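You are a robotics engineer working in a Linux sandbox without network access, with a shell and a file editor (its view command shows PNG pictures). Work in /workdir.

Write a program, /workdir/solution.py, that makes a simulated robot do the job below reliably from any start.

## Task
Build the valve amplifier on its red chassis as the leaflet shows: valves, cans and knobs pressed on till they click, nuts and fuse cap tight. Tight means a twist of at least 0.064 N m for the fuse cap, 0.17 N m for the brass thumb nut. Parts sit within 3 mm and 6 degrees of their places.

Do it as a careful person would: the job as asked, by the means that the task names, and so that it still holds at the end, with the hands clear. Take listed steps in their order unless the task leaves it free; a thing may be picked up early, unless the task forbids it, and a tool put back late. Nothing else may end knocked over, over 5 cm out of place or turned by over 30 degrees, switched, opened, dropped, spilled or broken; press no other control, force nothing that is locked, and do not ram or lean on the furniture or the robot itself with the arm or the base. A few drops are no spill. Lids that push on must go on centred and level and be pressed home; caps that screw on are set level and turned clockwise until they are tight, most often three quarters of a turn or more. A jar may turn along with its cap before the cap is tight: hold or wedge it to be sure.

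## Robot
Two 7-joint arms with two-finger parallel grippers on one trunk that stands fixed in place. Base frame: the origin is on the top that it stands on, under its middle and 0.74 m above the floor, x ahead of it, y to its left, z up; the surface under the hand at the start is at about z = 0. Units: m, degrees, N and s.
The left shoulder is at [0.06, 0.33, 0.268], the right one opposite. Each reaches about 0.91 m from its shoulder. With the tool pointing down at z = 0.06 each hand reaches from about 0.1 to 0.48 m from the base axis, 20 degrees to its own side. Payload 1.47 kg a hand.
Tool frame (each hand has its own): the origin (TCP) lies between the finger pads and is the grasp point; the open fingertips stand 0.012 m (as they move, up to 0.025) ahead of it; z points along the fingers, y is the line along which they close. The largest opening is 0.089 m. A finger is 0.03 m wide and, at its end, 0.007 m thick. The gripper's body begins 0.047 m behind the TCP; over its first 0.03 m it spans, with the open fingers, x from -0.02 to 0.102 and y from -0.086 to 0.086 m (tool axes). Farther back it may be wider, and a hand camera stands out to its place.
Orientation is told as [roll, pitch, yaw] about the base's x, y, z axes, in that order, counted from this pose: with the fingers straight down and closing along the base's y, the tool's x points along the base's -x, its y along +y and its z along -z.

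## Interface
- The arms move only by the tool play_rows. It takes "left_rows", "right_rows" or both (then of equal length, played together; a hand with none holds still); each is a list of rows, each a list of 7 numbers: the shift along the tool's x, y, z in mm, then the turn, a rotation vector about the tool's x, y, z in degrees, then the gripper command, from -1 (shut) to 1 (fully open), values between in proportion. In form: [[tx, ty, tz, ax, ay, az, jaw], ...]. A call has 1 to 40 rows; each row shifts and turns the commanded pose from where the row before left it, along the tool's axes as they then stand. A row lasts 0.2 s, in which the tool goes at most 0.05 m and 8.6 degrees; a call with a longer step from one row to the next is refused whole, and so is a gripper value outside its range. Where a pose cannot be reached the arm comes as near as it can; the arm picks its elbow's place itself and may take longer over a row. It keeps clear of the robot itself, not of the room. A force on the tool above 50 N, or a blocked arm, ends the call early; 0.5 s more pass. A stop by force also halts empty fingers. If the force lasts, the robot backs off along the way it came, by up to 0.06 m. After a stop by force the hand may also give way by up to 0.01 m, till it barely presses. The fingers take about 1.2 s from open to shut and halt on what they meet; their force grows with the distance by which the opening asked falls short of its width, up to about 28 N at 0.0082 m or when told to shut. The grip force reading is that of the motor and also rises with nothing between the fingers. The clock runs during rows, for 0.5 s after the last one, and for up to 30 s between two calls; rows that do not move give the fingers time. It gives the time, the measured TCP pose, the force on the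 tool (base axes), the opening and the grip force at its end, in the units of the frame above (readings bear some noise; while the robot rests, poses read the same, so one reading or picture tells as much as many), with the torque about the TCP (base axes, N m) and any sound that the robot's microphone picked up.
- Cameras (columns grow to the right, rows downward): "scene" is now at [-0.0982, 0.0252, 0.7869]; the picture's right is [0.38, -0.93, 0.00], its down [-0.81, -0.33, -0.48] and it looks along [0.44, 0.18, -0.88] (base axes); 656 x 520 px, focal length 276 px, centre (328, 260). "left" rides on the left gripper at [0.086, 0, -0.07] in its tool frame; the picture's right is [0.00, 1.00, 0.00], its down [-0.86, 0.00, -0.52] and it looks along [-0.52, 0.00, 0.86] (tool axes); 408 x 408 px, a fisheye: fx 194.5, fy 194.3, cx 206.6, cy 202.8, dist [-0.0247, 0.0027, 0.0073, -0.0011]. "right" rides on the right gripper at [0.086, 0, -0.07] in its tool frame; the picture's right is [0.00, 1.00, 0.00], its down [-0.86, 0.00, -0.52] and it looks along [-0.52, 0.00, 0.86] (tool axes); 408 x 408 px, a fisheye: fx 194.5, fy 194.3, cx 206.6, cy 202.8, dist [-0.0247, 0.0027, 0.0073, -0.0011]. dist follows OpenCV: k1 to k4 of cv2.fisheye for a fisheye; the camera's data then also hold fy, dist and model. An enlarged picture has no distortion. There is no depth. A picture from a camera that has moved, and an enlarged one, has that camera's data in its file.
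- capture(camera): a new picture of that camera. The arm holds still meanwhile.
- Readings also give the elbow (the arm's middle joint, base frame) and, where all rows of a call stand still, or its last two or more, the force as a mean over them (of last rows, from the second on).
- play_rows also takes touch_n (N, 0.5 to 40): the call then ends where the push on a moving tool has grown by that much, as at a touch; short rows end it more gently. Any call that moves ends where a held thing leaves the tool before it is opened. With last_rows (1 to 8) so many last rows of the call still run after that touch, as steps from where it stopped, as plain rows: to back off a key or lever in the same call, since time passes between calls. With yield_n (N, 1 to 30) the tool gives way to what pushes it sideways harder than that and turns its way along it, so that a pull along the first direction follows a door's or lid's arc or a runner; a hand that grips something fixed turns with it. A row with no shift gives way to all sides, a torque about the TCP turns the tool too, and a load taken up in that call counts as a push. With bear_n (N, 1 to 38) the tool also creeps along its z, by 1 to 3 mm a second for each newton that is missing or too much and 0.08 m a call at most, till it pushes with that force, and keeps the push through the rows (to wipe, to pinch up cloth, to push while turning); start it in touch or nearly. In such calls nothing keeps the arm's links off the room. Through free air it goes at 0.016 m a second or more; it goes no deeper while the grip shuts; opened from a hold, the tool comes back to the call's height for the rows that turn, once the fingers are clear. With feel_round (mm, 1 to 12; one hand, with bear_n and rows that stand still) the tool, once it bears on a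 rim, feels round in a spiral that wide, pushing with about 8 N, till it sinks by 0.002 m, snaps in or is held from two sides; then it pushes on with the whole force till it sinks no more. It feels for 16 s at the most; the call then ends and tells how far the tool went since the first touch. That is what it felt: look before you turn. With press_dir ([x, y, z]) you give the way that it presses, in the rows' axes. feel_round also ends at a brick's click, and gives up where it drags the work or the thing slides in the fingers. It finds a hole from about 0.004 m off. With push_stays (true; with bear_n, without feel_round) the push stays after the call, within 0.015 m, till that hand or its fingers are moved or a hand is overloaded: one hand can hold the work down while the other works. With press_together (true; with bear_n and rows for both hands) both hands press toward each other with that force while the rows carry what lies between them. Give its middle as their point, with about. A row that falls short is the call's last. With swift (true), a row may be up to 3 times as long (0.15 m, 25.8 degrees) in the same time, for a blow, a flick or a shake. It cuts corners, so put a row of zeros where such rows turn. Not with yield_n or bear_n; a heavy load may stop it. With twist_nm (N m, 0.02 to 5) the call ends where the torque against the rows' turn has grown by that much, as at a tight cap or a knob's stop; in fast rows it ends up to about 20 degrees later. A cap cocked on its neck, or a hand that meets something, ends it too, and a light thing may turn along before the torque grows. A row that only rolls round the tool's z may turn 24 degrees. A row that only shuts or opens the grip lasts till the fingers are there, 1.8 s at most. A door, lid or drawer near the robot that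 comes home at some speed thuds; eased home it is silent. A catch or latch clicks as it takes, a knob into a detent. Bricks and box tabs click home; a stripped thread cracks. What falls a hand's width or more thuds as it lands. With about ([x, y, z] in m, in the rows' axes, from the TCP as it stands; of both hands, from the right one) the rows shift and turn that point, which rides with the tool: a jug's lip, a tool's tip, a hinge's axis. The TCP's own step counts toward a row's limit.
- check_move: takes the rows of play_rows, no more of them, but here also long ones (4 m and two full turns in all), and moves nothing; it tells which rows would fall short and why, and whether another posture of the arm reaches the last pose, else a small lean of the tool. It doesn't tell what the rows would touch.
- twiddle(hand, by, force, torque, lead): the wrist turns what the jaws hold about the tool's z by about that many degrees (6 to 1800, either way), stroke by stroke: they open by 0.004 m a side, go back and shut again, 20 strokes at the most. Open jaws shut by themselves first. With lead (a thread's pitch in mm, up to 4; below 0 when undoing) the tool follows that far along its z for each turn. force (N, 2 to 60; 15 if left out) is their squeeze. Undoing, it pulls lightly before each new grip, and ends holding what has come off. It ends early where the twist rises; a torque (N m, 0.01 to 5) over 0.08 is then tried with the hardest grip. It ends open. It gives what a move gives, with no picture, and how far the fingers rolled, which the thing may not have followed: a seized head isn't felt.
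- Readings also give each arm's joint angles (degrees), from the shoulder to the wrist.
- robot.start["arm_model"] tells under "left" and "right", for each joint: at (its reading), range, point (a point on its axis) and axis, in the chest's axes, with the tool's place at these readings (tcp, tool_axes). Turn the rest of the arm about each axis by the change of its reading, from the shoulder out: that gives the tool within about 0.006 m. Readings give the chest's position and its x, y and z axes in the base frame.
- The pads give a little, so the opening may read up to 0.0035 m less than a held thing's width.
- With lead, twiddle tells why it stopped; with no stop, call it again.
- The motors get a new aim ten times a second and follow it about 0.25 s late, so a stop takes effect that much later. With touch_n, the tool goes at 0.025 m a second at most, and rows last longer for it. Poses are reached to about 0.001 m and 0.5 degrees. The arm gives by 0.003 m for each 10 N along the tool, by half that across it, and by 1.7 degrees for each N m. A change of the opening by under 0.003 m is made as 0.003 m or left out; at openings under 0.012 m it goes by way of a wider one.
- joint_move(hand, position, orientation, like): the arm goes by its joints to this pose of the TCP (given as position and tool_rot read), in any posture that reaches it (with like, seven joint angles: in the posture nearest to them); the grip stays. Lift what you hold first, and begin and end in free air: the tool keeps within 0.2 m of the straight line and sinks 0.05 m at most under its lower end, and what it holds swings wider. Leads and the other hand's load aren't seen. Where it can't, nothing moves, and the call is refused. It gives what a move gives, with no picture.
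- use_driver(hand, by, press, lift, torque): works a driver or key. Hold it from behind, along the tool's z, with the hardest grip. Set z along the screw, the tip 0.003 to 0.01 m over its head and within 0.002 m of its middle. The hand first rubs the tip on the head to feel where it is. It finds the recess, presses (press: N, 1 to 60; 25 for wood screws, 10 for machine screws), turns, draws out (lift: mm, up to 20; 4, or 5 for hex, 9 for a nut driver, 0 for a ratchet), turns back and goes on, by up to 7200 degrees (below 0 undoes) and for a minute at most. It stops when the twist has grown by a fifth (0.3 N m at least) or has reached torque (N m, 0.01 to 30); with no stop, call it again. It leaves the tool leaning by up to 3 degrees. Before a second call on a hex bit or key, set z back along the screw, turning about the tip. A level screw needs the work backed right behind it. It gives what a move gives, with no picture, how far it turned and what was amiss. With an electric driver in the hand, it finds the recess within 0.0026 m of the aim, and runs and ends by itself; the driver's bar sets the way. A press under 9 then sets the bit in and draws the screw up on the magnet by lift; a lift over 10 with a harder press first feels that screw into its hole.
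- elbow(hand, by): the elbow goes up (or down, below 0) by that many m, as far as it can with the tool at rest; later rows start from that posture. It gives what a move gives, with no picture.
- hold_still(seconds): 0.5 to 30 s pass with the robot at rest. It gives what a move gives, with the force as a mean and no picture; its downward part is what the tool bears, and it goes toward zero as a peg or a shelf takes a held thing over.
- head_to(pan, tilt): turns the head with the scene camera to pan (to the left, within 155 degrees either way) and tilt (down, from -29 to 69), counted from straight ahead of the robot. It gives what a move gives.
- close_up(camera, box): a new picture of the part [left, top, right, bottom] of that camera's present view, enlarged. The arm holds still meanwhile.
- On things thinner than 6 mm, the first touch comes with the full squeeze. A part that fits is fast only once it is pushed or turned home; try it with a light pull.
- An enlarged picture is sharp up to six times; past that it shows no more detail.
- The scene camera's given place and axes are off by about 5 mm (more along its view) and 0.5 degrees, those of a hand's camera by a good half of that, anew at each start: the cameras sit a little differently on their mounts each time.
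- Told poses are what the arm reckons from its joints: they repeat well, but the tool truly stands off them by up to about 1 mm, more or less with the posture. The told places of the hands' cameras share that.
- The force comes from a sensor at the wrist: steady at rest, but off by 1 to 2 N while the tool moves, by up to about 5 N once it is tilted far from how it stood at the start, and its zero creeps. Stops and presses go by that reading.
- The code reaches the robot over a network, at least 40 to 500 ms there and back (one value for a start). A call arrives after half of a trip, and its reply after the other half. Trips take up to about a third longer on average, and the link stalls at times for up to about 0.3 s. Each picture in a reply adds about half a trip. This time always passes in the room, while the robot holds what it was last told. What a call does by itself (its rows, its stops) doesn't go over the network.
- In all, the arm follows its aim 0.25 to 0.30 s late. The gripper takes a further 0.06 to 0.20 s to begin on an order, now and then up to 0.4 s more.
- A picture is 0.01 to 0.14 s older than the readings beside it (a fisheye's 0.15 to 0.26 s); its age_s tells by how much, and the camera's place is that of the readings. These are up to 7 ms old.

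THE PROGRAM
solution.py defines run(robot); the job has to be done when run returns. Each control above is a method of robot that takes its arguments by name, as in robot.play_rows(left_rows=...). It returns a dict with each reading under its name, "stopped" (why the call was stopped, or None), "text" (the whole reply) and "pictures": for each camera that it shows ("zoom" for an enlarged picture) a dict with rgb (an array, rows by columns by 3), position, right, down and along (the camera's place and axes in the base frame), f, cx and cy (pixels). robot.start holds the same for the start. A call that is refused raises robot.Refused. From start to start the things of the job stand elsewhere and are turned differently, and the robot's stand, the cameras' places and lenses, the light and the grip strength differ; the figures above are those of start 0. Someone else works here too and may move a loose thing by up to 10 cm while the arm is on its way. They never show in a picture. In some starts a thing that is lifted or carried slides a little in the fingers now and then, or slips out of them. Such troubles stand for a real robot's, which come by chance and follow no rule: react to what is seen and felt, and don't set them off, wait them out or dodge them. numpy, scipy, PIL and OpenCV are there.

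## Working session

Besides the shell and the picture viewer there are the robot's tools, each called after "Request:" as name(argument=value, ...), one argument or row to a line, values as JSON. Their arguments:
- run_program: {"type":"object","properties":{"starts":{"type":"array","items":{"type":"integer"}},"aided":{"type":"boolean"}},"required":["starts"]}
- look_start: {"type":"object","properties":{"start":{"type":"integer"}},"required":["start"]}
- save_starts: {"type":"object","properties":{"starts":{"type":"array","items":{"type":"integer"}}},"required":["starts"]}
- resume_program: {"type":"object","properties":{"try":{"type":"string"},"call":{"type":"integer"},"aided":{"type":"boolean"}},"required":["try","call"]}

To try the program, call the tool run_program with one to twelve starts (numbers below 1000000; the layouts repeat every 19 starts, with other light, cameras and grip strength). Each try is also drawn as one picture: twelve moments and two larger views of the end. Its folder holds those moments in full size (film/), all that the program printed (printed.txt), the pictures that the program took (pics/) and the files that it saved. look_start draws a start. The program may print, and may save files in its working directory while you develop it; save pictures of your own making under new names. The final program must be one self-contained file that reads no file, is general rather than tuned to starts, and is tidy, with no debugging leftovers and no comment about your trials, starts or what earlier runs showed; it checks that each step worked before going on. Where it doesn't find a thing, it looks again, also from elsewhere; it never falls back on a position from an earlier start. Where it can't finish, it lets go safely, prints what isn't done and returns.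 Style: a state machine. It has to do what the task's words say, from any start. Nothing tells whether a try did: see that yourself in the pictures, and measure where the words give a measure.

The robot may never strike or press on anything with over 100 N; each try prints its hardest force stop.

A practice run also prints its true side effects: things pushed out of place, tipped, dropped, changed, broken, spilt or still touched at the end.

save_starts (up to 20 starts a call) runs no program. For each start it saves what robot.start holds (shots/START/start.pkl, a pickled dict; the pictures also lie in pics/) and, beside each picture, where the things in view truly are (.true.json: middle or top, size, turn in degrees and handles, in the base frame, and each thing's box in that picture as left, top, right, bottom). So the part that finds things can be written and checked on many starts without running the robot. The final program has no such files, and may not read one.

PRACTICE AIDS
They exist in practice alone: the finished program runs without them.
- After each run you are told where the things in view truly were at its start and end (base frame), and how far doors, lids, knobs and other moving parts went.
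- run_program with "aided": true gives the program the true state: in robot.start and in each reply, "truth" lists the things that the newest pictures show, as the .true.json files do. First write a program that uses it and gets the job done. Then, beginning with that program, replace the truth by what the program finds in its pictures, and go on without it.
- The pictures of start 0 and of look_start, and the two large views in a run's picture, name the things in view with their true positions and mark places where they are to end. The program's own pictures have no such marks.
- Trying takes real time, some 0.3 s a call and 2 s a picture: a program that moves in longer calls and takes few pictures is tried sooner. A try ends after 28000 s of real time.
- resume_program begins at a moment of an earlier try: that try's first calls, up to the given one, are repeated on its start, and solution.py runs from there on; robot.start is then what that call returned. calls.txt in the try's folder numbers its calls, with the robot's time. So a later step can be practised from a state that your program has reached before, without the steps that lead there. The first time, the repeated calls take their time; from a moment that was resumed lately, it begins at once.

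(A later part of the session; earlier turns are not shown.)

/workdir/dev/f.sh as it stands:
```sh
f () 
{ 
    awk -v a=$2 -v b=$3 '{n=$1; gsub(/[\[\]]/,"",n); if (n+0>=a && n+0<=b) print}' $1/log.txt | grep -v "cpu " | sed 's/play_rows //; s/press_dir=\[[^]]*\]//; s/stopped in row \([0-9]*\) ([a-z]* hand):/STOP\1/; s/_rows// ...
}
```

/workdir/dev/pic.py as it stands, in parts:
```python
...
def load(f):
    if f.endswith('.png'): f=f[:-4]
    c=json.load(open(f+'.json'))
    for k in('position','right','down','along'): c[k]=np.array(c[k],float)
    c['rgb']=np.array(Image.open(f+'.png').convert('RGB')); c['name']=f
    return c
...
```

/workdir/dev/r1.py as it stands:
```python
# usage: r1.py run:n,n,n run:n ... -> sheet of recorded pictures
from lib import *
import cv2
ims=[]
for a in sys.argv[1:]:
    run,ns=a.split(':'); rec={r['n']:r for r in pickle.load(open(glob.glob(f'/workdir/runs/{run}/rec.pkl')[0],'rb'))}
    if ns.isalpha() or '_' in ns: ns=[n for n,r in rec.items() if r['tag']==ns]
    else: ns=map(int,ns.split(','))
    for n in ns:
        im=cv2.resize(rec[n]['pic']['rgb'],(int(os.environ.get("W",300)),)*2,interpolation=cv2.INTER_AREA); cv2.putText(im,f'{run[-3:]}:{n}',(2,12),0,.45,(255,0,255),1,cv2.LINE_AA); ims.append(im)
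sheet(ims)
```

```bash
cd /workdir/runs; . ../dev/f.sh; f 042_start393 160 480 215 | grep -v "check_move\|close_up\|swift\|== RECOVER\|== CHOOSE\|== INSPECT\|== PICK\|SETBACK" | head -70; grep -n CHASSIS 042_start393/log.txt | tail -2 | cut -c1-150
```

```text
160 235.4 left=15 bear_n=3   L [381.8,244.0,113.0] [0.1,0.0,50.2] F[0.5,-0.4,-0.1] T[0.04,0.04,0.02] w29.5/28.0 q[6,-16,10,154,4,42,-118]
   [160] PRESS power valve 3 15 8.5 
161 236.7 left=3 bear_n=20   L [380.7,245.1,107.5] [0.0,-0.3,50.2] F[-2.1,4.0,12.8] T[0.23,0.13,0.03] w29.5/28.3 q[5,-15,10,155,4,40,-118]
   [161] PRESS power valve 20 3 3.0 
162 238.1 left=3 bear_n=3   L [380.9,245.1,107.5] [0.2,-0.2,50.2] F[-0.9,3.0,3.6] T[0.22,0.07,0.02] w29.5/28.0 q[5,-15,10,154,4,41,-118]
   [162] PRESS power valve 3 3 3.0 
163 239.4 left=3 bear_n=23   L [381.0,245.4,102.7] [-0.2,-0.3,50.2] F[-0.5,3.4,12.3] T[0.12,0.12,-0.01] w29.5/27.8 q[6,-15,10,155,4,39,-118] heard: snap
   [163] PRESS power valve 23 3 -1.8 CLICK
164 240.7 left=3 bear_n=3   L [381.3,245.3,102.7] [0.1,-0.1,50.2] F[-1.4,3.4,3.8] T[0.14,0.05,0.0] w29.5/27.7 q[6,-14,10,155,4,40,-118]
   [164] PRESS power valve 3 3 -1.8 CLICK
165 242.3 left=1  L [381.2,245.4,102.6] [0.1,-0.1,50.2] F[0.0,-0.1,0.1] T[0.01,-0.02,0.01] w39.2/0.0 q[6,-14,10,155,4,40,-118]
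166 243.4 left=2  L [381.2,244.0,151.7] [0.0,-0.1,50.2] F[-0.1,-0.2,-0.1] T[0.02,-0.02,0.01] w39.2/0.1 q[6,-21,9,151,4,50,-118]
   [172] INSPECT small valve [223.1 312.2   9.7] -> [223.4 312.2  10.8] [-0.99, -0.16, 0.02] s1.18 err[ 0.4 -0.8 -0.2] tilt 89/90
175 262.5 joint_move hand=left position=[0.38, 0.65, 0.28] orientation=[0.1, 0.0, -135.0] like=[25.0, -5.38, -70.01, 114.35, -0.0, 71.03, -0.0]  L [377.5,647.5,280.1] [0.1,0.1,-134.9] F[0.1,0.0,0.1] T[-0.01,0.0,0.01
178 271.2 right=10 touch_n=4  R [223.0,322.2,35.3] [1.6,9.8,99.3] F[0.2,0.2,0.1] T[-0.04,0.01,-0.02] w72.0/0.0 q[64,72,37,41,-37,85,169]
179 272.5 right=3  R [224.8,322.4,95.0] [1.6,9.7,99.3] F[0.7,0.1,-0.5] T[-0.04,0.09,-0.03] w72.0/0.1 q[66,69,37,34,-35,92,167]
182 280.5 joint_move hand=left position=[0.38, 0.65, 0.28] orientation=[0.1, 0.0, -134.9] like=[-45.01, -5.38, 0.0, 114.35, -0.0, 71.03, -0.0]  L [377.2,647.4,279.6] [-0.1,-0.1,-134.9] F[0.3,0.2,0.3] T[-0.02,0.02,0.
   [188] INSPECT small valve [345.7 529.1  18.8] -> [346.7 529.7  19.5] [0.9, 0.43, -0.01] s1.14 err[ 1.7  0.7 -0.5] tilt 91/90
191 292.1 left=10 touch_n=4  L [327.8,520.6,39.1] [0.0,-0.6,-154.5] F[0.0,0.1,0.3] T[-0.02,-0.01,0.02] w36.0/0.1 q[-36,-3,1,157,0,26,-10]
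192 293.6 left=1  L [327.9,520.6,39.2] [-0.1,-0.6,-154.0] F[0.0,0.0,0.4] T[0.0,-0.02,0.03] w20.9/27.8 q[-36,-3,1,157,0,26,-9]
193 294.8 left=2  L [327.1,520.0,88.9] [0.0,-0.6,-154.0] F[0.4,0.1,0.0] T[-0.02,0.04,0.02] w20.9/27.6 q[-36,-12,1,156,0,37,-9]
   [193]  L phi90[-36,-6]x21
   [193] == DECIDE first small valve
   [193] == PASS_OVER first small valve
   [198] HOLD phi90[-36,-6]x21  err[-0.2 -1.4  0.7] tilt 45/44 -> phi90[-36,-6]x21  err[-0.2 -1.4  0.7] tilt 45/44
199 302.1 right=2  R [308.5,-102.5,294.3] [-45.1,-0.1,179.7] F[0.4,0.4,-0.2] T[-0.05,0.0,0.06] w44.6/0.1 q[12,-44,4,154,51,66,-4]
200 305.2 right=12 touch_n=4  R [306.8,-79.0,270.8] [-44.6,0.0,179.8] F[0.3,0.5,-0.4] T[-0.04,0.01,0.05] w44.6/0.0 q[15,-42,8,156,56,60,-5]
201 306.9 right=1  R [306.9,-79.0,271.1] [-44.6,0.0,179.7] F[0.0,0.9,0.2] T[-0.02,0.0,-0.03] w20.9/28.2 q[15,-42,8,156,56,60,-5]
202 308.3 left=1  L [307.8,-30.8,250.4] [-0.1,45.1,89.9] F[0.1,0.1,0.1] T[-0.02,0.0,0.02] w30.2/0.2 q[46,-24,1,149,60,34,-89]
203 309.7 left=3  L [307.8,12.4,293.0] [-0.2,45.1,89.9] F[0.4,-0.3,0.3] T[0.03,0.03,-0.02] w30.2/0.1 q[41,-35,-2,150,50,44,-82]
   [203]  R phi0[3,40]x1
   [203] == DECIDE first small valve
   [203] == FIT first small valve
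   [208] CHASSIS 304.3 226.6 15.40 ([0.303, 0.228, 0.077], 16.0) 
   [211] HOLD phi0[3,40]x1  err[ 1.6 -0.1  1.7] tilt 0/1 -> phi0[3,40]x1  err[ 1.6 -0.1  1.7] tilt 0/1
212 320.1 right=6 touch_n=4  R [225.2,200.0,114.7] [0.0,0.4,170.0] F[0.4,0.1,-0.1] T[-0.01,0.06,0.0] w20.9/27.3 q[31,33,49,104,-30,56,102]
213 323.6 right=14 bear_n=3   R [226.0,200.6,110.1] [-0.3,0.4,170.1] F[0.4,1.7,2.8] T[-0.01,0.08,-0.01] w20.9/27.3 q[31,33,48,105,-30,56,102]
   [213] PRESS small valve 3 14 7.5 
214 324.9 right=3 bear_n=20   R [225.5,200.4,103.6] [-0.8,0.6,170.0] F[1.3,2.9,10.3] T[0.02,0.0,0.0] w20.9/28.2 q[32,33,48,106,-31,54,103] heard: snap
   [214] PRESS small valve 20 3 1.1 CLICK
215 326.2 right=3 bear_n=3   R [225.7,200.8,103.6] [-0.3,0.5,170.0] F[-0.1,1.7,3.5] T[0.04,0.04,-0.01] w20.9/27.4 q[32,34,48,105,-31,55,103]
   [215] PRESS small valve 3 3 1.0 CLICK
216 327.8 right=1  R [225.7,200.6,103.5] [-0.3,0.5,170.0] F[0.6,0.2,-0.2] T[-0.04,0.09,0.0] w30.2/0.0 q[32,34,48,105,-31,54,103]
217 328.9 right=2  R [226.2,200.2,151.4] [0.3,0.3,170.0] F[0.7,0.2,-0.8] T[-0.03,0.08,-0.01] w30.2/0.0 q[30,30,50,102,-26,61,100]
   [225] INSPECT small valve [223.4 312.2  10.8] -> [223.7 312.3  11.2] [-0.98, -0.18, -0.06] s1.23 err[ 0.7 -0.7  0.2] tilt 93/90
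228 349.7 joint_move hand=left position=[0.38, 0.65, 0.28] orientation=[-0.2, 0.2, -135.0] like=[25.0, -5.38, -70.01, 114.35, -0.0, 71.03, -0.0]  L [378.0,648.1,282.4] [-0.3,0.3,-134.9] F[0.1,0.1,0.2] T[-0.02,0.0,0.
231 357.1 right=7 touch_n=4  R [220.0,320.4,45.4] [-3.4,0.0,100.5] F[0.3,0.0,-0.2] T[-0.01,0.04,-0.01] w64.4/0.0 q[-74,-62,131,70,44,65,136]
232 358.2 right=2  R [216.1,319.5,104.4] [-3.4,0.1,100.5] F[0.6,0.2,-1.1] T[-0.04,0.07,-0.03] w64.4/0.0 q[-72,-58,127,69,42,71,137]
235 365.6 joint_move hand=left position=[0.38, 0.65, 0.28] orientation=[-0.3, 0.3, -134.9] like=[-45.01, -5.38, 0.0, 114.35, -0.0, 71.03, -0.0]  L [377.9,648.2,282.0] [-0.4,0.1,-135.0] F[0.0,0.3,0.3] T[-0.05,0.01,0.
   [241] INSPECT small valve [223.7 312.3  11.2] -> [223.7 312.3  11.2] [-0.98, -0.17, -0.06] s1.30 err[ 0.7 -0.7  0.2] tilt 93/90
   [241] == CLEAR_WAY second small valve
242 376.4 left=3  L [253.0,312.3,212.1] [0.0,0.0,-34.7] F[0.3,0.2,-0.1] T[-0.01,0.07,0.03] w30.2/0.0 q[-41,-75,32,161,31,91,114]
   [248] INSPECT small valve [223.7 312.3  11.2] -> [223.3 312.5  10.6] [-0.99, -0.16, 0.01] s1.27 err[ 0.3 -0.5 -0.4] tilt 89/90
251 396.8 left=26 touch_n=4  L [221.6,324.4,54.1] [0.8,40.1,99.8] F[0.2,0.0,0.2] T[0.0,0.02,0.0] w72.0/0.1 q[9,-65,-90,178,-44,62,-95]
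252 397.9 left=2  L [222.9,324.2,113.6] [0.6,39.9,99.8] F[0.1,0.1,-0.1] T[-0.04,-0.01,0.01] w72.0/0.1 q[4,-78,-73,176,-31,75,-89]
255 404.8 joint_move hand=left position=[0.38, 0.65, 0.28] orientation=[0.0, -0.2, -135.5] like=[-45.01, -5.38, 0.0, 114.35, -0.0, 71.03, -0.0]  L [380.1,647.1,279.4] [-0.3,-0.3,-135.4] F[0.3,0.3,0.1] T[-0.04,0.05,0
   [267] SURVEY [('valve guard', [375, -73, 21], 2.29), ('thumb nut', [199, -113, 17], 2.04), ('thumb nut', [202, -185, 17], 2.02), ('fuse cap', [173, -42, 13], 1.9), ('knob', [245, 515, 18], 1.87), ('knob', [197, 4
   [273] INSPECT small valve [223.3 312.5  10.6] -> [223.6 312.6  10.7] [-0.99, -0.16, 0.02] s1.30 err[ 0.6 -0.4 -0.3] tilt 89/90
276 429.3 joint_move hand=left position=[0.38, 0.65, 0.28] orientation=[-0.3, -0.3, -134.8] like=[25.0, -5.38, -70.01, 114.35, -0.0, 71.03, -0.0]  L [377.5,648.9,280.0] [-0.4,-0.1,-134.6] F[0.0,0.5,0.1] T[-0.07,0.0,
279 440.2 right=26 touch_n=4  R [222.8,318.5,35.4] [1.0,10.0,99.7] F[0.7,0.3,-0.5] T[-0.07,0.1,-0.04] w72.4/0.0 q[62,71,39,44,-39,84,170]
280 441.6 right=3  R [224.6,317.7,95.8] [1.0,10.0,99.7] F[0.9,0.3,-0.4] T[-0.07,0.13,-0.04] w72.4/0.1 q[63,67,39,40,-37,91,168]
283 448.9 joint_move hand=left position=[0.38, 0.65, 0.28] orientation=[-0.4, -0.1, -134.6] like=[-45.01, -5.38, 0.0, 114.35, -0.0, 71.03, -0.0]  L [377.7,648.4,280.0] [-0.4,0.0,-134.5] F[0.3,0.3,0.0] T[-0.04,0.04,0
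   [289] INSPECT small valve [223.6 312.6  10.7] -> [223.4 312.3  10.9] [-0.98, -0.18, -0.04] s1.26 err[ 0.4 -0.7 -0.1] tilt 92/90
292 463.9 joint_move hand=left position=[0.38, 0.65, 0.28] orientation=[0.0, -0.4, -134.7] like=[25.0, -5.38, -70.01, 114.35, -0.0, 71.03, -0.0]  L [376.8,649.5,278.8] [0.1,-0.4,-134.6] F[0.3,0.4,0.2] T[-0.05,0.04,0
   [316] == CLEAR_WAY second small valve
   [316] == DRAG second small valve
317 473.3 joint_move hand=left position=[0.38, 0.65, 0.28] orientation=[0.1, -0.4, -134.6] like=[-45.01, -5.38, 0.0, 114.35, -0.0, 71.03, -0.0]  L [376.5,649.4,278.6] [0.1,-0.2,-134.7] F[0.1,0.3,0.2] T[-0.04,0.02,0.
320 480.8 left=19 touch_n=4  L [228.8,321.8,44.7] [-24.6,0.0,-29.9] F[0.0,0.5,0.7] T[-0.06,0.0,0.03] w0.0/20.8 q[-42,-26,32,173,38,56,106] STOP19 the force on the tool changed by as much as was asked
321 484.4 left=14 bear_n=3   L [249.3,356.7,36.6] [-24.7,0.0,-29.9] F[-0.2,0.3,-0.2] T[-0.03,-0.02,0.02] w0.0/19.9 q[-50,-16,30,167,30,51,104]
322 485.5 left=2  L [248.6,356.8,86.6] [-24.6,0.0,-29.9] F[0.1,0.1,-0.2] T[-0.03,0.03,0.01] w0.0/20.8 q[-48,-28,27,166,28,65,106]
233:   [155] CHASSIS 304.0 227.5 15.41 ([0.303, 0.228, 0.077], 16.0) 
320:   [208] CHASSIS 304.3 226.6 15.40 ([0.303, 0.228, 0.077], 16.0) 
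```

```bash
cd /workdir/dev; cat src/20_chassis.py | sed -n 1,60p; python - <<'E'
import pickle
rec=pickle.load(open('/workdir/runs/042_start393/rec.pkl','rb'))
print([(r['n'],r['tag']) for r in rec if r['n']>150 and r['tag']=='inspect'])
E
```

```text
# ---------------------------------------------------------------------------------------------- the chassis

# mm, in the chassis's own axes: x along the row of sockets, y toward the transformers, z up from the bench
DECK, TOPS = 45, 99   # the heights of the deck and of the transformers
DIALS = [(-100, -57), (-45, -57), (10, -57)]
POSTS = [(-119, -5), (119, -5)]
POWER_SOCKETS = [(24, -5), (78, -5)]
SMALL_SOCKETS = [(-82, -5), (-36, -5)]
RECTIFIER_SOCKET = (0, 56)
FUSE_HOLDER = (90, -59)
CHASSIS_SOLIDS = [("box", 0, 0, 0, DECK, 270, 170), *[("box", x, 55, DECK, TOPS, 72, 46) for x in (-87, 87)],
                  *[("rod", x, y, DECK, 135, 6) for x, y in POSTS], *[("rod", x, y, 135, 153, 3) for x, y in POSTS],
                  *[("rod", x, y, DECK, 60, 3) for x, y in DIALS], ("rod", *FUSE_HOLDER, DECK, 58, 7),
                  *[("rod", x, y, DECK, 56, 17) for x, y in POWER_SOCKETS], ("rod", *RECTIFIER_SOCKET, DECK, 56, 16),
                  *[("rod", x, y, DECK, 56, 12) for x, y in SMALL_SOCKETS]]


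@dataclass
class Chassis:
    x: float
    y: float
    yaw: float

    def at(self, local):
        """Base-frame places of points given in the chassis's mm."""
        return np.asarray(local, float) * MM @ rotation(self.yaw * UP).T + [self.x, self.y, 0]

    def solids(self):
        return [box(self.at([x, y, (low + high) / 2]), np.array([*size, high - low]) * MM, self.yaw) if shape == "box"
                else rod(self.at([x, y, low]), self.at([x, y, high]), size[0] * MM)
                for shape, x, y, low, high, *size in CHASSIS_SOLIDS]

    def updated(self, seen):
        """The pose after a new sighting: halfway to it if it differs no more than sightings do."""
        posts = [(*post, DECK) for post in POSTS]
        if np.linalg.norm(seen.at(posts) - self.at(posts), axis=1).max() > 0.002:
            return seen
        return Chassis((self.x + seen.x) / 2, (self.y + seen.y) / 2, (self.yaw + seen.yaw) / 2)

    def dial_marks(self):
        return self.at([(x, y + side, DECK) for x, y in DIALS for side in (-15, 15)])

    def dial_strip(self):
        return self.at([[x, y, DECK] for x in (-135, 45) for y in (-92, -22)])


def lattice(xs, ys, z):
    return np.stack(np.broadcast_arrays(xs[:, None], ys[None, :], z), -1).astype(float)


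def resample(picture, error, points):
    """The picture's colours at a lattice of points, and how many pixels inside its frame each of them lies."""
    pixels = project(picture, error, points).astype(np.float32)
    inside = np.minimum(pixels, picture["rgb"].shape[0] - 1 - pixels).min(-1)
    colours = cv2.remap(picture["rgb"].astype(np.float32), pixels, None, cv2.INTER_CUBIC, borderMode=cv2.BORDER_REPLICATE)
    return np.maximum(colours, 0), inside


def blurred(image, sigma):
    return cv2.GaussianBlur(image.astype(np.float32), (0, 0), sigma)
[(169, 'inspect'), (172, 'inspect'), (185, 'inspect'), (188, 'inspect'), (222, 'inspect'), (225, 'inspect'), (238, 'inspect'), (241, 'inspect'), (245, 'inspect'), (248, 'inspect'), (270, 'inspect'), (273, 'inspect'), (286, 'inspect'), (289, 'inspect'), (325, 'inspect'), (328, 'inspect'), (331, 'inspect'), (334, 'inspect'), (355, 'inspect'), (358, 'inspect'), (365, 'inspect'), (368, 'inspect'), (375, 'inspect'), (378, 'inspect'), (399, 'inspect'), (402, 'inspect'), (409, 'inspect'), (412, 'inspect'), (419, 'inspect'), (422, 'inspect'), (450, 'inspect'), (453, 'inspect'), (470, 'inspect'), (473, 'inspect')]
```

```bash
cd /workdir/dev; W=500 python r1.py 042_start393:169,172,222,328 >/dev/null; cd ../runs; . ../dev/f.sh; f 042_start393 323 480 200 | grep  "touch_n\|INSPECT s"; f 042_start393 176 178 300;  f 042_start393 229 231 300; f 042_start393 293 316 260 | head -8
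```

```text
   [328] INSPECT small valve [237.4 336.6  10.9] -> [223.6 315.7  11.2] [-0.99, -0.13, 0.04] s1.14 err[ 0.6 -0.3  1.2] tilt 87/90
   [334] INSPECT small valve [223.6 315.7  11.2] -> [222.6 315.6  10.6] [-0.99, -0.13, -0.02] s1.23 err[-0.4 -0.4  0.6] tilt 91/90
337 509.3 left=25 touch_n=4  L [223.0,327.1,39.9] [22.8,-27.0,176.4] F[0.2,1.2,-0.2] T[-0.02,0.03,0.03] w28.8/0.2 q[-6,-8,-9,164,14,57,-25] STOP24 the force on the tool changed by as much as was asked
   [352] == INSPECT second small valve
   [358] INSPECT small valve [222.6 315.6  10.6] -> [222.9 315.7  11. ] [-0.99, -0.15, 0.03] s1.00 err[-0.1 -0.3  1. ] tilt 88/90
361 544.6 left=26 touch_n=4  L [219.0,325.9,39.6] [-23.2,30.2,-2.8] F[0.4,1.1,0.1] T[-0.03,0.01,0.05] w28.8/0.0 q[-46,-6,31,162,19,60,153] STOP26 the force on the tool changed by as much as was asked
   [362] == INSPECT second small valve
   [368] INSPECT small valve [222.9 315.7  11. ] -> [222.9 315.6  11.2] [-0.98, -0.17, 0.04] s0.96 err[-0.1 -0.4  1.2] tilt 87/90
371 568.0 left=27 touch_n=4  L [222.1,326.2,49.8] [3.5,39.6,102.1] F[0.3,0.2,0.3] T[0.0,0.01,0.01] w71.6/0.0 q[8,-45,-74,179,-18,50,-111]
   [372] == INSPECT second small valve
   [378] INSPECT small valve [222.9 315.6  11.2] -> [223.2 315.8  10.8] [-0.99, -0.15, 0.02] s0.97 err[ 0.2 -0.2  0.8] tilt 89/90
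381 588.6 left=25 touch_n=4  L [219.4,326.1,40.5] [23.2,-29.3,177.4] F[0.0,1.5,0.1] T[-0.04,0.05,0.03] w28.8/0.1 q[1,-7,-17,163,14,59,-23] STOP24 the force on the tool changed by as much as was asked
   [396] == INSPECT second small valve
   [402] INSPECT small valve [223.2 315.8  10.8] -> [222.7 315.6  11.1] [-0.99, -0.16, 0.04] s0.96 err[-0.3 -0.4  1.1] tilt 88/90
405 624.7 left=27 touch_n=4  L [223.0,325.1,48.9] [3.0,39.9,100.8] F[0.2,0.2,0.2] T[-0.02,0.0,0.02] w72.4/0.1 q[10,-44,-75,179,-18,49,-112]
   [406] == INSPECT second small valve
   [412] INSPECT small valve [222.7 315.6  11.1] -> [222.8 315.8  10.7] [-0.99, -0.14, 0.02] s0.97 err[-0.2 -0.2  0.7] tilt 89/90
415 647.6 left=25 touch_n=4  L [222.8,326.4,39.4] [-22.9,29.1,-3.5] F[0.1,2.6,-0.1] T[-0.05,0.03,0.06] w28.4/0.0 q[-48,-7,34,162,19,60,152] STOP25 the force on the tool changed by as much as was asked
   [416] == INSPECT second small valve
   [422] INSPECT small valve [222.8 315.8  10.7] -> [222.9 315.7  10.4] [-0.99, -0.15, 0.0] s0.98 err[-0.1 -0.3  0.4] tilt 90/90
432 678.1 left=25 touch_n=4  L [222.4,326.7,37.4] [23.1,-28.2,177.5] F[-0.6,2.5,0.6] T[-0.07,0.02,0.04] w28.4/0.0 q[-27,-6,11,163,18,58,-26] STOP25 the force on the tool changed by as much as was aske
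   [447] == INSPECT second small valve
   [453] INSPECT small valve [222.9 315.7  10.4] -> [222.7 315.7  10.3] [-0.99, -0.14, 0.0] s0.99 err[-0.3 -0.3  0.3] tilt 90/90
466 723.4 left=25 touch_n=4  L [220.8,323.7,55.0] [0.4,39.9,98.6] F[0.2,0.1,0.1] T[-0.01,0.0,0.02] w72.0/0.1 q[-13,-32,-36,180,19,51,-138]
   [467] == INSPECT second small valve
   [473] INSPECT small valve [222.7 315.7  10.3] -> [222.4 315.8  10.5] [-0.99, -0.14, -0.01] s0.98 err[-0.6 -0.2  0.5] tilt 91/90
476 746.4 left=26 touch_n=4  L [230.7,329.1,41.2] [-22.8,27.5,-3.2] F[0.0,1.0,-0.1] T[-0.04,0.05,0.03] w28.8/0.0 q[-87,-20,75,160,34,66,138] STOP25 the force on the tool changed by as much as was aske
176 262.5 check_move right=26  every row is in reach
177 268.5 right=21 swift=True  R [222.3,322.5,56.7] [1.6,9.8,99.3] F[0.2,0.1,-0.2] T[-0.02,0.03,-0.01] w72.0/0.0 q[64,70,38,40,-37,87,168]
178 271.2 right=10 touch_n=4  R [223.0,322.2,35.3] [1.6,9.8,99.3] F[0.2,0.2,0.1] T[-0.04,0.01,-0.02] w72.0/0.0 q[64,72,37,41,-37,85,169]
   [178] SETBACK the fingers met something on their way to the part
   [178] == RECOVER first small valve
229 349.7 check_move right=26  every row is in reach
230 354.9 right=21 swift=True  R [218.6,319.7,51.4] [-3.4,0.1,100.5] F[0.2,0.3,-0.4] T[-0.04,0.0,-0.02] w64.4/0.0 q[-72,-63,129,71,46,66,136]
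231 357.1 right=7 touch_n=4  R [220.0,320.4,45.4] [-3.4,0.0,100.5] F[0.3,0.0,-0.2] T[-0.01,0.04,-0.01] w64.4/0.0 q[-74,-62,131,70,44,65,136]
   [231] SETBACK the fingers met something on their way to the part
   [231] == RECOVER second small valve
293 463.9 check_move right=27  right hand would fall short: row 23, 24 (row 23: the arm would meet the robot's body; short by 0.021 m and 0.0 degrees; another posture of the arm reaches the last pose)
294 463.9 check_move right=31  right hand would fall short: row 27, 28 (row 27: the arm would meet the robot's body; short by 0.016 m and 0.0 degrees; another posture of the arm reaches the last pose)
295 463.9 check_move right=32  right hand would fall short: row 28, 29 (row 28: the arm would meet the robot's body; short by 0.015 m and 0.0 degrees; another posture of the arm reaches the last pose)
296 463.9 check_move right=27  right hand would fall short: row 23, 24 (row 23: the arm would meet the robot's body; short by 0.012 m and 0.0 degrees; another posture of the arm reaches the last pose)
297 463.9 check_move right=31  right hand would fall short: row 27, 28 (row 27: the arm would meet the robot's body; short by 0.012 m and 0.0 degrees; another posture of the arm reaches the last pose)
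298 463.9 check_move right=32  right hand would fall short: row 28, 29 (row 28: the arm would meet the robot's body; short by 0.012 m and 0.0 degrees; another posture of the arm reaches the last pose)
299 463.9 check_move right=27  right hand would fall short: row 23, 24 (row 23: the arm would meet the robot's body; short by 0.023 m and 0.0 degrees; another posture of the arm reaches the last pose)
300 463.9 check_move right=31  right hand would fall short: row 27, 28 (row 27: the arm would meet the robot's body; short by 0.02 m and 0.0 degrees; another posture of the arm reaches the last pose)
```

View /workdir/pics/m.png

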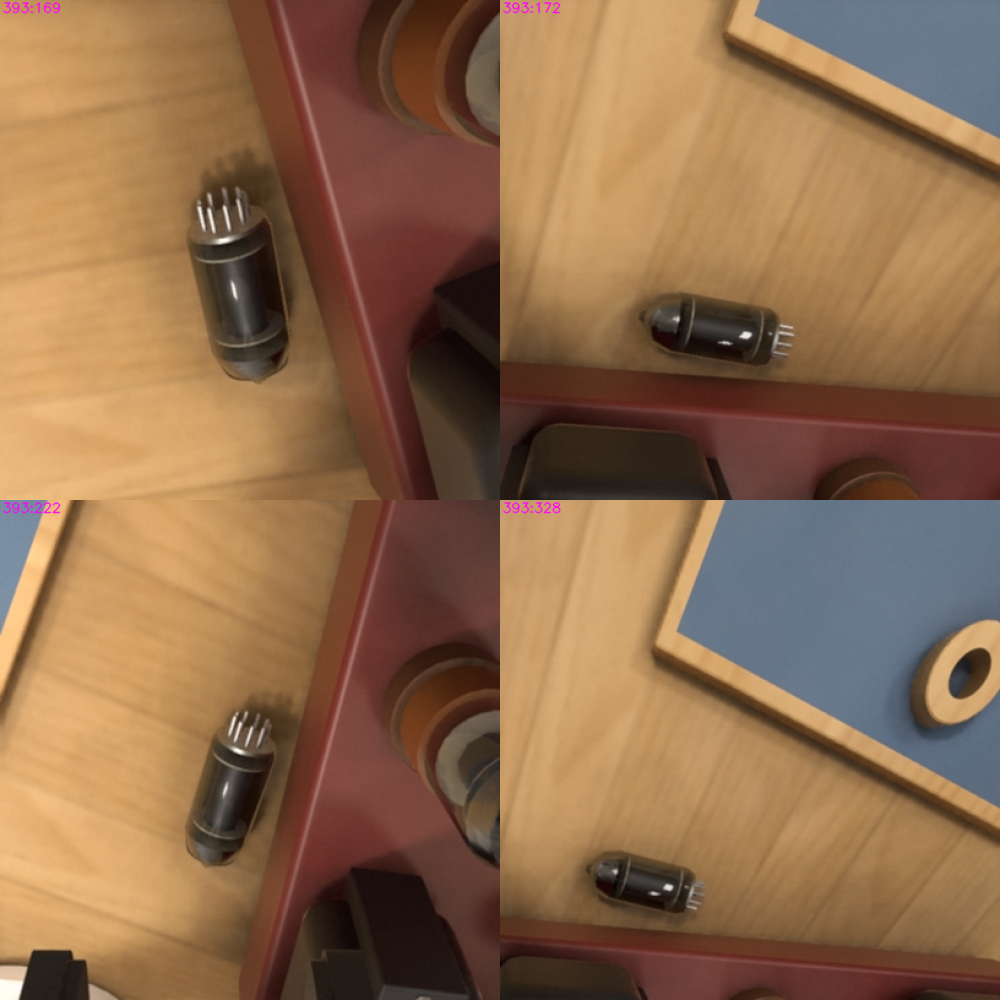

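```bash
cd /workdir/runs; . ../dev/f.sh; echo 381; f 042_start381 545 660 190 | grep  "PRESS\|HOLD\|INSPECT\|phi\|CHASSIS\|SETBACK" | grep -v == | awk '{printf "%s |", $0} /SETBACK|HOLD|phi/{print ""}' | sed 's/  */ /g; s/PRESS fuse cap//g' | cut -c1-700; echo; f 042_start381 660 830 190 | grep  "HOLD\|INSPECT\|phi\|CHASSIS\|SETBACK" | grep -v ==
```

```text
381
 [552] INSPECT fuse cap [227.3 -56. 27.8] -> [227.2 -53. 28.6] [0.38, -0.29, 0.88] s1.23 err[-3.8 5. 3.6] tilt 28/0 | [557] R phi-0[-6,31]x0 |
 [560] CHASSIS 285.0 214.4 -89.71 ([0.285, 0.213, 0.077], -90.0) | [563] HOLD phi-0[-6,31]x0 err[-5.9 0. 0.1] tilt 0/28 -> phi-0[-6,31]x0 err[-5.9 0. 0.1] tilt 0/28 |
 [565]  3 22 12.6 | [566]  5 3 10.9 | [567]  3 3 10.4 | [568]  3 14 10.0 | [569]  5 3 9.7 | [570]  3 3 9.5 | [571]  3 14 8.3 | [572]  5 3 7.8 | [573]  3 3 7.4 | [574]  3 14 7.0 | [575]  5 3 6.7 | [576]  3 3 6.4 | [577]  3 14 6.2 | [578]  5 3 6.1 | [579]  3 3 6.0 | [580]  3 14 5.8 | [581]  5 3 5.6 | [582]  3 3 5.5 | [583]  5 round -5.1 | [584]  3 10 -4.5 | [585]  5 3 -4.4 | [586]  3 3 -4.3 | [587] HOLD phi-0[-6,31]x0 err[-5.2 0. -0.3] tilt 1/29 -> phi-0[-6,31]x0 err[-5.2 0. -0.3] tilt 1/29 |
 [587] SETBACK the part did not go home |
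 [590] HOLD phi-0[-6,31]x0 err[-5.8 -0.4 -0.7] tilt 0/28 -> phi-0[-6,31]x0 err[-5.8 -0.4 -0.7] tilt 0/28 |
 [593] CHASSIS 285.0 214.5 -89.72 ([0.285, 0.213, 0.077], -90.0) | [596] HOLD phi-0[-6,31]x0 err[-6.4 1.3 -1.1] tilt 0/28 -> phi-0[-6,31]x0 err[-6.4 1.3 -1.1] tilt 0/28 |
 [598]  3 22 13.1 | [599]  5 3 12.1 | [600]  3 3 11.4 | [601]  3 14 10.1 | [602]  5 3 9.5 | [603]  3 3 9.4 | [604]  3 14 9.3 | [605]  5 3 9.2 | [606]  3 3 9.3 | [607]  3 14 8.3 | [608]  5 3 7.9 | [609]  3 3 7.8 | [610]  3 14 7.2 | [611]  5 3 6.8 | [612]  3 3 6.7 | [613]  3 14 5.3 | [614]  5 3 5.1 | [615]  3 3 4.8 | [616]  5 round -0.3 | [617]  3 10 -0.2 | [618]  5 3 -0.2 | [619]  3 3 -0.1 | [620] HOLD phi-0[-6,31]x0 err[-5.4 2.2 -0.1] tilt 1/28 -> phi-0[-6,31]x0 err[-5.4 2.2 -0.1] tilt 1/28 |
 [620] SETBACK the part did not go home |
 [623] HOLD phi-0[-6,31]x0 err[-6.2 1.9 -0.4] tilt 0/28 -> phi-0[-6,31]x0 err[-6.2 1.9 -0.4] tilt 0/28 |
 [626] CHASSIS 285.0 214.6 -89.71 ([0.284, 0.213, 0.077], -90.0) | [629] HOLD phi-0[-6,31]x0 err[-6.5 1.3 -0.6] tilt 0/28 -> phi-0[-6,31]x0 err[-6.5 1.3 -0.6] tilt 0/28 |
 [631]  3 22 12.9 | [632]  5 3 11.1 | [633]  3 3 10.8 | [634]  3 14 9.3 | [635]  5 3 8.8 | [636]  3 3 8.8 | [637]  3 14 8.8 | [638]  5 3 8.4 | [639]  3 3 8.3 | [640]  3 14 7.3 | [641]  5 3 7.1 | [642]  3 3 7.0 | [643]  3 14 6.2 | [644]  5 3 6.1 | [645]  3 3 6.0 | [646]  3 14 4.9 | [647]  5 3 4.9 | [648]  3 3 4.9 | [649]  5 round 2.2 | [650]  3 10 2.3 | [651]  5 3 2.3 | [652]  3 3 2.4 | [653] HOLD phi-0[-6,31]x0 err[-6.1 1.9 -0.6] tilt 1/28 -> phi-0[-6,31]x0 err[-6.1 1.9 -0.6] tilt 1/28 |
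 [653] SETBACK the part did not go home |
 [658] HOLD phi-0[-6,31]x0 err[ 6.7 -2.2 0.1] tilt 0/27 -> phi-0[-6,31]x0 err[ 6.7 -2.2 0.1] tilt 0/27 |

   [669] INSPECT fuse cap [240.  -60.2  27.8] -> [229.3 -70.3  28.6] [0.41, -0.26, 0.87] s1.24 err[-3.7  3.7  3.6] tilt 29/0
   [674]  R phi0[-6,31]x-0
   [677] CHASSIS 284.8 214.7 -89.72 ([0.284, 0.213, 0.077], -90.0) 
   [680] HOLD phi0[-6,31]x-0  err[-4.7 -2.2  0.2] tilt 0/29 -> phi0[-6,31]x-0  err[-4.7 -2.2  0.2] tilt 0/29
   [704] HOLD phi0[-6,31]x-0  err[-4.7 -1.9  0.5] tilt 0/28 -> phi0[-6,31]x-0  err[-4.7 -1.9  0.5] tilt 0/28
   [704] SETBACK the part did not go home
   [707] HOLD phi0[-6,31]x-0  err[-5.6 -3.1  0. ] tilt 0/28 -> phi0[-6,31]x-0  err[-5.6 -3.1  0. ] tilt 0/28
   [710] CHASSIS 284.8 214.7 -89.71 ([0.284, 0.213, 0.077], -90.0) 
   [713] HOLD phi0[-6,31]x-0  err[-5.7 -0.2  0.6] tilt 0/28 -> phi0[-6,31]x-0  err[-5.7 -0.2  0.6] tilt 0/28
   [737] HOLD phi0[-6,31]x-0  err[-5.3 -0.2  0.1] tilt 1/29 -> phi0[-6,31]x-0  err[-5.3 -0.2  0.1] tilt 1/29
   [737] SETBACK the part did not go home
   [742] HOLD phi0[-6,31]x-0  err[ 6.2 -2.4 -1.5] tilt 0/27 -> phi0[-6,31]x-0  err[ 6.2 -2.4 -1.5] tilt 0/27
   [745] CHASSIS 285.0 214.4 -89.77 ([0.284, 0.213, 0.077], -90.0) 
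   [748] HOLD phi0[-6,31]x-0  err[-4.7 -1.6 -1.9] tilt 0/27 -> phi0[-6,31]x-0  err[-4.7 -1.6 -1.9] tilt 0/27
   [772] HOLD phi0[-6,31]x-0  err[-5.1 -2.2 -1.1] tilt 1/27 -> phi0[-6,31]x-0  err[-5.1 -2.2 -1.1] tilt 1/27
   [772] SETBACK the part did not go home
   [775] HOLD phi0[-6,31]x-0  err[-4.4 -2.2 -1.9] tilt 0/26 -> phi0[-6,31]x-0  err[-4.4 -2.2 -1.9] tilt 0/26
   [786] INSPECT fuse cap [240.1 -59.4  24.3] -> [240.3 -44.9  25. ] [0.0, 0.0, 1.0] s1.38 err[0.3 1.1 0. ] tilt 0/0
   [791]  R phi0[-6,31]x-0
   [794] CHASSIS 284.9 214.6 -89.77 ([0.284, 0.213, 0.077], -90.0) 
   [797] HOLD phi0[-6,31]x-0  err[ 1.4  0.8 -0.3] tilt 0/0 -> phi0[-6,31]x-0  err[ 1.4  0.8 -0.3] tilt 0/0
   [812] CHASSIS 284.9 215.1 -89.81 ([0.284, 0.213, 0.077], -90.0) 
```

```bash
cd /workdir/runs; . ../dev/f.sh; echo 396; f 042_start396 526 590 250 | grep -v "== \|close_up" | cut -c1-240 | awk '!/check_move/ || n++<5' | head -40
```

```text
396
526 841.0 check_move right=13  every row is in reach
527 846.2 right=7 swift=True  R [158.1,-165.0,63.4] [-14.3,-44.3,16.6] F[0.4,-0.3,-0.5] T[0.01,0.05,0.07] w39.6/0.0 q[132,-29,-30,178,-63,70,-37]
528 849.1 right=11 touch_n=4  R [159.6,-168.7,31.8] [-14.2,-44.2,16.6] F[0.1,0.0,0.5] T[0.02,0.08,0.07] w39.6/0.2 q[132,-15,-32,178,-68,58,-30]
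529 850.7 right=1  R [159.7,-168.8,31.8] [-14.2,-43.7,16.6] F[0.3,-0.5,-0.4] T[0.01,0.05,0.07] w23.6/27.8 q[131,-16,-33,178,-68,58,-30]
530 851.9 right=2  R [159.7,-169.5,81.1] [-14.2,-43.7,16.6] F[-0.3,0.0,-0.8] T[-0.02,0.01,0.03] w23.6/27.9 q[130,-38,-28,180,-60,76,-42]
   [530]  R phi45[-12,36]x2
531 851.9 check_move right=18  right hand would fall short: row 4, 5, 6, 7, 12, 13, 14, 15, 16, 17, 18 (row 4: joint 4 at its end (1 is at the shoulder); short by 0.01 m and 0.0 degrees; another posture of the arm reaches the last pose)
532 851.9 check_move right=17  right hand would fall short: row 4, 5, 6, 7, 13, 14, 15, 16, 17 (row 4: joint 4 at its end (1 is at the shoulder); short by 0.01 m and 0.0 degrees; another posture of the arm reaches the last pose)
533 851.9 check_move right=17  right hand would fall short: row 4, 5, 6, 7, 13, 14, 15, 16, 17 (row 4: joint 4 at its end (1 is at the shoulder); short by 0.01 m and 0.0 degrees; another posture of the arm reaches the last pose)
534 851.9 check_move right=19  right hand would fall short: row 4, 5, 6, 7, 14, 15, 16, 17, 18, 19 (row 4: joint 4 at its end (1 is at the shoulder); short by 0.01 m and 0.0 degrees; another posture of the arm reaches the last pose)
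   [542] SETBACK found nowhere to look from
543 859.2 right=1  R [159.2,-168.9,81.5] [-14.2,-43.7,16.5] F[-0.2,-0.1,-0.8] T[-0.01,0.0,0.05] w23.6/27.9 q[131,-38,-28,180,-60,76,-42]
   [544] HOLD phi45[-12,36]x2  err[-0.   0.4  0.6] tilt 90/90 -> phi45[-12,36]x2  err[-0.   0.4  0.6] tilt 90/90
   [556] SETBACK found nowhere to look from
557 866.9 right=1  R [159.2,-168.9,81.5] [-14.2,-43.7,16.5] F[-0.3,0.0,-0.9] T[-0.02,-0.01,0.04] w23.6/27.6 q[131,-38,-28,180,-60,76,-42]
   [558] HOLD phi45[-12,36]x2  err[-0.   0.4  0.6] tilt 90/90 -> phi45[-12,36]x2  err[-0.   0.4  0.6] tilt 90/90
   [570] SETBACK found nowhere to look from
571 874.7 right=1  R [159.2,-168.9,81.5] [-14.2,-43.7,16.5] F[-0.3,-0.1,-0.9] T[-0.01,-0.01,0.05] w23.6/28.4 q[131,-38,-28,180,-60,76,-42]
573 878.9 right=15 swift=True  R [397.7,-455.6,279.4] [-0.3,0.0,159.9] F[0.3,0.2,-0.6] T[-0.02,0.04,0.01] w23.6/27.6 q[58,-53,-55,127,-41,90,38]
   [574] HOLD phi45[-12,36]x2  err[ 0.  -0.3  0.4] tilt 45/46 -> phi45[-12,36]x2  err[ 0.  -0.3  0.4] tilt 45/46
575 881.3 elbow hand=right by=0.09  R [397.6,-454.1,279.0] [-0.2,-0.1,160.1] F[0.3,0.1,-1.1] T[0.0,0.04,0.0] w23.6/27.9 q[8,-25,-24,131,-10,73,9]
576 882.9 joint_move hand=right position=[0.4, -0.45, 0.28] orientation=[-0.2, -0.1, 160.1] like=[-19.99, -22.92, 0.0, 130.87, -0.0, 72.06, 0.0]  R [397.5,-453.7,279.2] [-0.3,0.1,160.2] F[0.2,0.5,-1.0] T[-0.06,0.03,0.0] w23.6/28.2 q[-20,-23
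578 886.8 right=13 swift=True  R [272.7,255.0,229.7] [-0.2,-0.2,-140.2] F[0.0,0.2,-1.1] T[-0.03,-0.01,0.0] w23.6/28.4 q[39,40,49,73,-29,80,46]
   [579] CHASSIS 284.5 203.5 175.91 ([0.284, 0.204, 0.077], 176.0) 
580 888.8 joint_move hand=left position=[0.38, 0.65, 0.28] orientation=[-0.1, 0.1, -135.1] like=[25.0, -5.35, -70.02, 114.32, 0.0, 71.03, -0.01]  L [378.9,648.2,280.6] [-0.1,0.1,-135.1] F[0.0,0.3,-0.3] T[-0.07,0.0,0.01] w34.0/0.1 q[20,-11,-
582 891.5 right=8 swift=True  R [172.8,197.8,196.7] [0.0,45.4,-69.9] F[0.0,-0.2,-0.4] T[0.07,-0.06,0.12] w22.8/27.6 q[-15,40,84,137,-38,8,-17]
   [583] HOLD phi45[-12,36]x2  err[-0.1 -1.2 -0.8] tilt 0/3 -> phi45[-12,36]x2  err[-0.1 -1.2 -0.8] tilt 0/3
584 893.8 right=6 touch_n=4  R [173.7,198.2,180.4] [0.0,45.4,-70.0] F[0.3,0.1,-1.0] T[0.09,-0.02,0.16] w22.8/28.2 q[-12,40,80,138,-39,5,-18]
585 897.1 right=13 bear_n=3   R [172.7,198.2,175.7] [-0.1,45.5,-69.8] F[-1.1,-2.7,2.4] T[0.1,0.0,0.16] w22.8/27.8 q[-11,40,79,138,-39,4,-18]
   [585] PRESS thumb nut 3 13 5.2 
586 898.5 right=3 bear_n=5   R [173.1,197.6,173.1] [0.0,45.4,-69.9] F[-0.2,0.0,-0.6] T[0.05,-0.02,0.15] w22.8/27.4 q[-10,39,78,138,-39,4,-18]
   [586] PRESS thumb nut 5 3 2.6 
587 899.9 right=3 bear_n=3   R [173.2,197.4,170.6] [-0.2,45.4,-70.0] F[-0.8,-3.0,2.1] T[0.07,0.11,0.18] w22.8/27.7 q[-10,40,78,138,-39,3,-18]
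   [587] PRESS thumb nut 3 3 0.1 
588 901.6 right=1  R [173.2,197.4,170.6] [-0.2,45.4,-70.1] F[0.4,-0.3,-0.4] T[0.12,0.0,0.16] w33.7/0.0 q[-10,40,78,138,-39,3,-18]
589 902.8 right=2  R [173.1,198.1,219.6] [-0.2,45.4,-70.1] F[-0.2,0.0,-0.5] T[0.11,-0.04,0.11] w33.7/0.0 q[-18,41,90,136,-37,12,-17]
```

```bash
cd /workdir/dev; cat h1.py | head -60; python - <<'E'
import pickle,numpy as np
np.set_printoptions(precision=3,suppress=True)
rec=pickle.load(open('/workdir/runs/042_start381/rec.pkl','rb'))
for r in rec:
    if r['tag']=='inspect' and 540<r['n']<790:
        e=np.array(r['pic']['position'])-r['part'][1]; print(r['n'],e/np.linalg.norm(e),np.linalg.norm(e),r['part'][1],r['part'][2])
E
W=330 python r1.py 042_start381:549,552,666,669,783,786 >/dev/null
```

```text
from lib import *
build(globals()); G=globals()
import types
np.set_printoptions(precision=1,suppress=True,linewidth=200)
K={k.name:k for k in G.values() if isinstance(k,(Round,Plate))}
KEY={'rectifier':'rectifier','power valve':'power','small valve':'small','screening can':'screening can','fuse cap':'fuse cap','knob':'knob','thumb nut':'nut','fuse':'fuse','valve guard':'guard'}
def cases(pat='*'):
    for f in sorted(glob.glob(f'/workdir/runs/{pat}/rec.pkl')):
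        for r in pickle.load(open(f,'rb')):
            if r['tag']=='check_hold' and r['truth']:
                n,c,a,w=r['hold']; h=Hold(K[n],c,a,w,0); part=h.part(*r['pose'])
                T=[t for t in r['truth'] if KEY[n] in t['name'] and 'board' not in t['name'] and (n!='fuse' or t['name']=='fuse')]
                if T: yield f.split('/')[3][:3]+'_'+f.split('/')[3][-3:]+f":{r['n']}",r,h,min(T,key=lambda t:np.linalg.norm(t['centre']-part.centre))
def mkview(r,h,centre=None):
    p,R=r['pose']; part=h.part(p,R); eye=true_place(r['pic'],r['error'])[0]
    half=min(np.hypot(h.kind.length/2,h.kind.radius),.05)+.012
    return View([r['pic']],cam(r['error'],r['wood']),part.centre,half,half/200,frame(eye-part.centre,R[:,1]))
def lines_only(kind,centres,axes,view,blur):
    own,(points,across,outline,faces,colours)=kind.showing(axes,unit(view.eye-centres))
    points,beside=(view.pixels(some@np.float32(np.swapaxes(own,1,2))+np.float32(centres[:,None])) for some in(points,points+MM*across))
    (u,v),(even,odd)=np.moveaxis(beside-points,-1,0),np.moveaxis(sampled(view.at_level(blur)[1],points),-1,0)
    w=sampled(view.seen,points)
    return (((even*(u*u-v*v)+odd*2*u*v)/(u*u+v*v+1e-6))*w).mean(1)/(w.mean(1)+.1)
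def fit(h,pose,view,tol=0.0):
    p,R=pose; best=np.zeros((1,3))
    def ev(o,blur):
        c=h.centre+np.c_[o[:,0],0*o[:,0],o[:,1]]*MM; a=rotation(np.outer(o[:,2],[0,1,0]))@h.axis
        return lines_only(h.kind,p+c@R.T,a@R.T,view,blur)-tol*np.linalg.norm(o*[1,.6,.4],axis=1)
    for blur,step,n,keep in((1.0,1.5,8,8),(.5,.6,3,3),(.3,.25,3,1)):
        s=np.arange(-n,n+1)*step; o=(best[:,None]+np.stack(grid(s,s,2*s[n-min(n,5):n+min(n,5)+1]),1)).reshape(-1,3)
        sc=ev(o,blur*MM); k=np.argsort(-sc)[:keep]; best=o[k]
    o=best[0]
    return replace(h,centre=h.centre+np.array([o[0],0,o[1]])*MM,axis=rotation([0,o[2],0])@h.axis),sc[k[0]]
if __name__=='__main__':
    ims=[]; E=[]
    for name,r,h,t in cases(sys.argv[1] if len(sys.argv)>1 else '*'):
        if abs(t['tilt']-180)<3: continue
        p,R=r['pose']; v=mkview(r,h); t0=time.time(); g,s=fit(h,r['pose'],v,float(os.environ.get('TOL',.004)))
        e0,e1=((x.part(p,R).centre-t['centre'])@R*1e3 for x in(h,g)); E.append([e0,e1])
        print(name,h.kind.name[:9].ljust(9),f'phi{np.degrees(np.arctan2(h.axis[0],-h.axis[2])):4.0f}',e0,'->',e1,f"tilt {angle_between(h.part(p,R).axis,UP):.0f}->{angle_between(g.part(p,R).axis,UP):.0f}/{t['tilt']} s{s:.2f}")
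        ims.append(draw(v,g.part(p,R),G,225,half=min(h.kind.length/2,.04)+.012,text=name,gain=1.3))
    E=np.array(E); print(np.sqrt((E**2).mean(0)).round(2).tolist()); sheet(ims[:40]); sheet(ims[40:],'m2')
549 [-0.399  0.247  0.883] 0.22073306472013204 [ 0.227 -0.056  0.028] [ 0.341 -0.139  0.93 ]
552 [ 0.403 -0.239  0.884] 0.22054925267087278 [ 0.227 -0.056  0.028] [ 0.341 -0.139  0.93 ]
666 [ 0.39  -0.254  0.885] 0.2738892585922648 [ 0.24  -0.06   0.028] [ 0.002 -0.     1.   ]
669 [-0.393  0.262  0.881] 0.27503958045703275 [ 0.24  -0.06   0.028] [ 0.002 -0.     1.   ]
783 [ 0.396 -0.257  0.882] 0.27437249068196984 [ 0.24  -0.059  0.024] [-0.    -0.002  1.   ]
786 [-0.392  0.26   0.883] 0.2752501707083379 [ 0.24  -0.059  0.024] [-0.    -0.002  1.   ]
```

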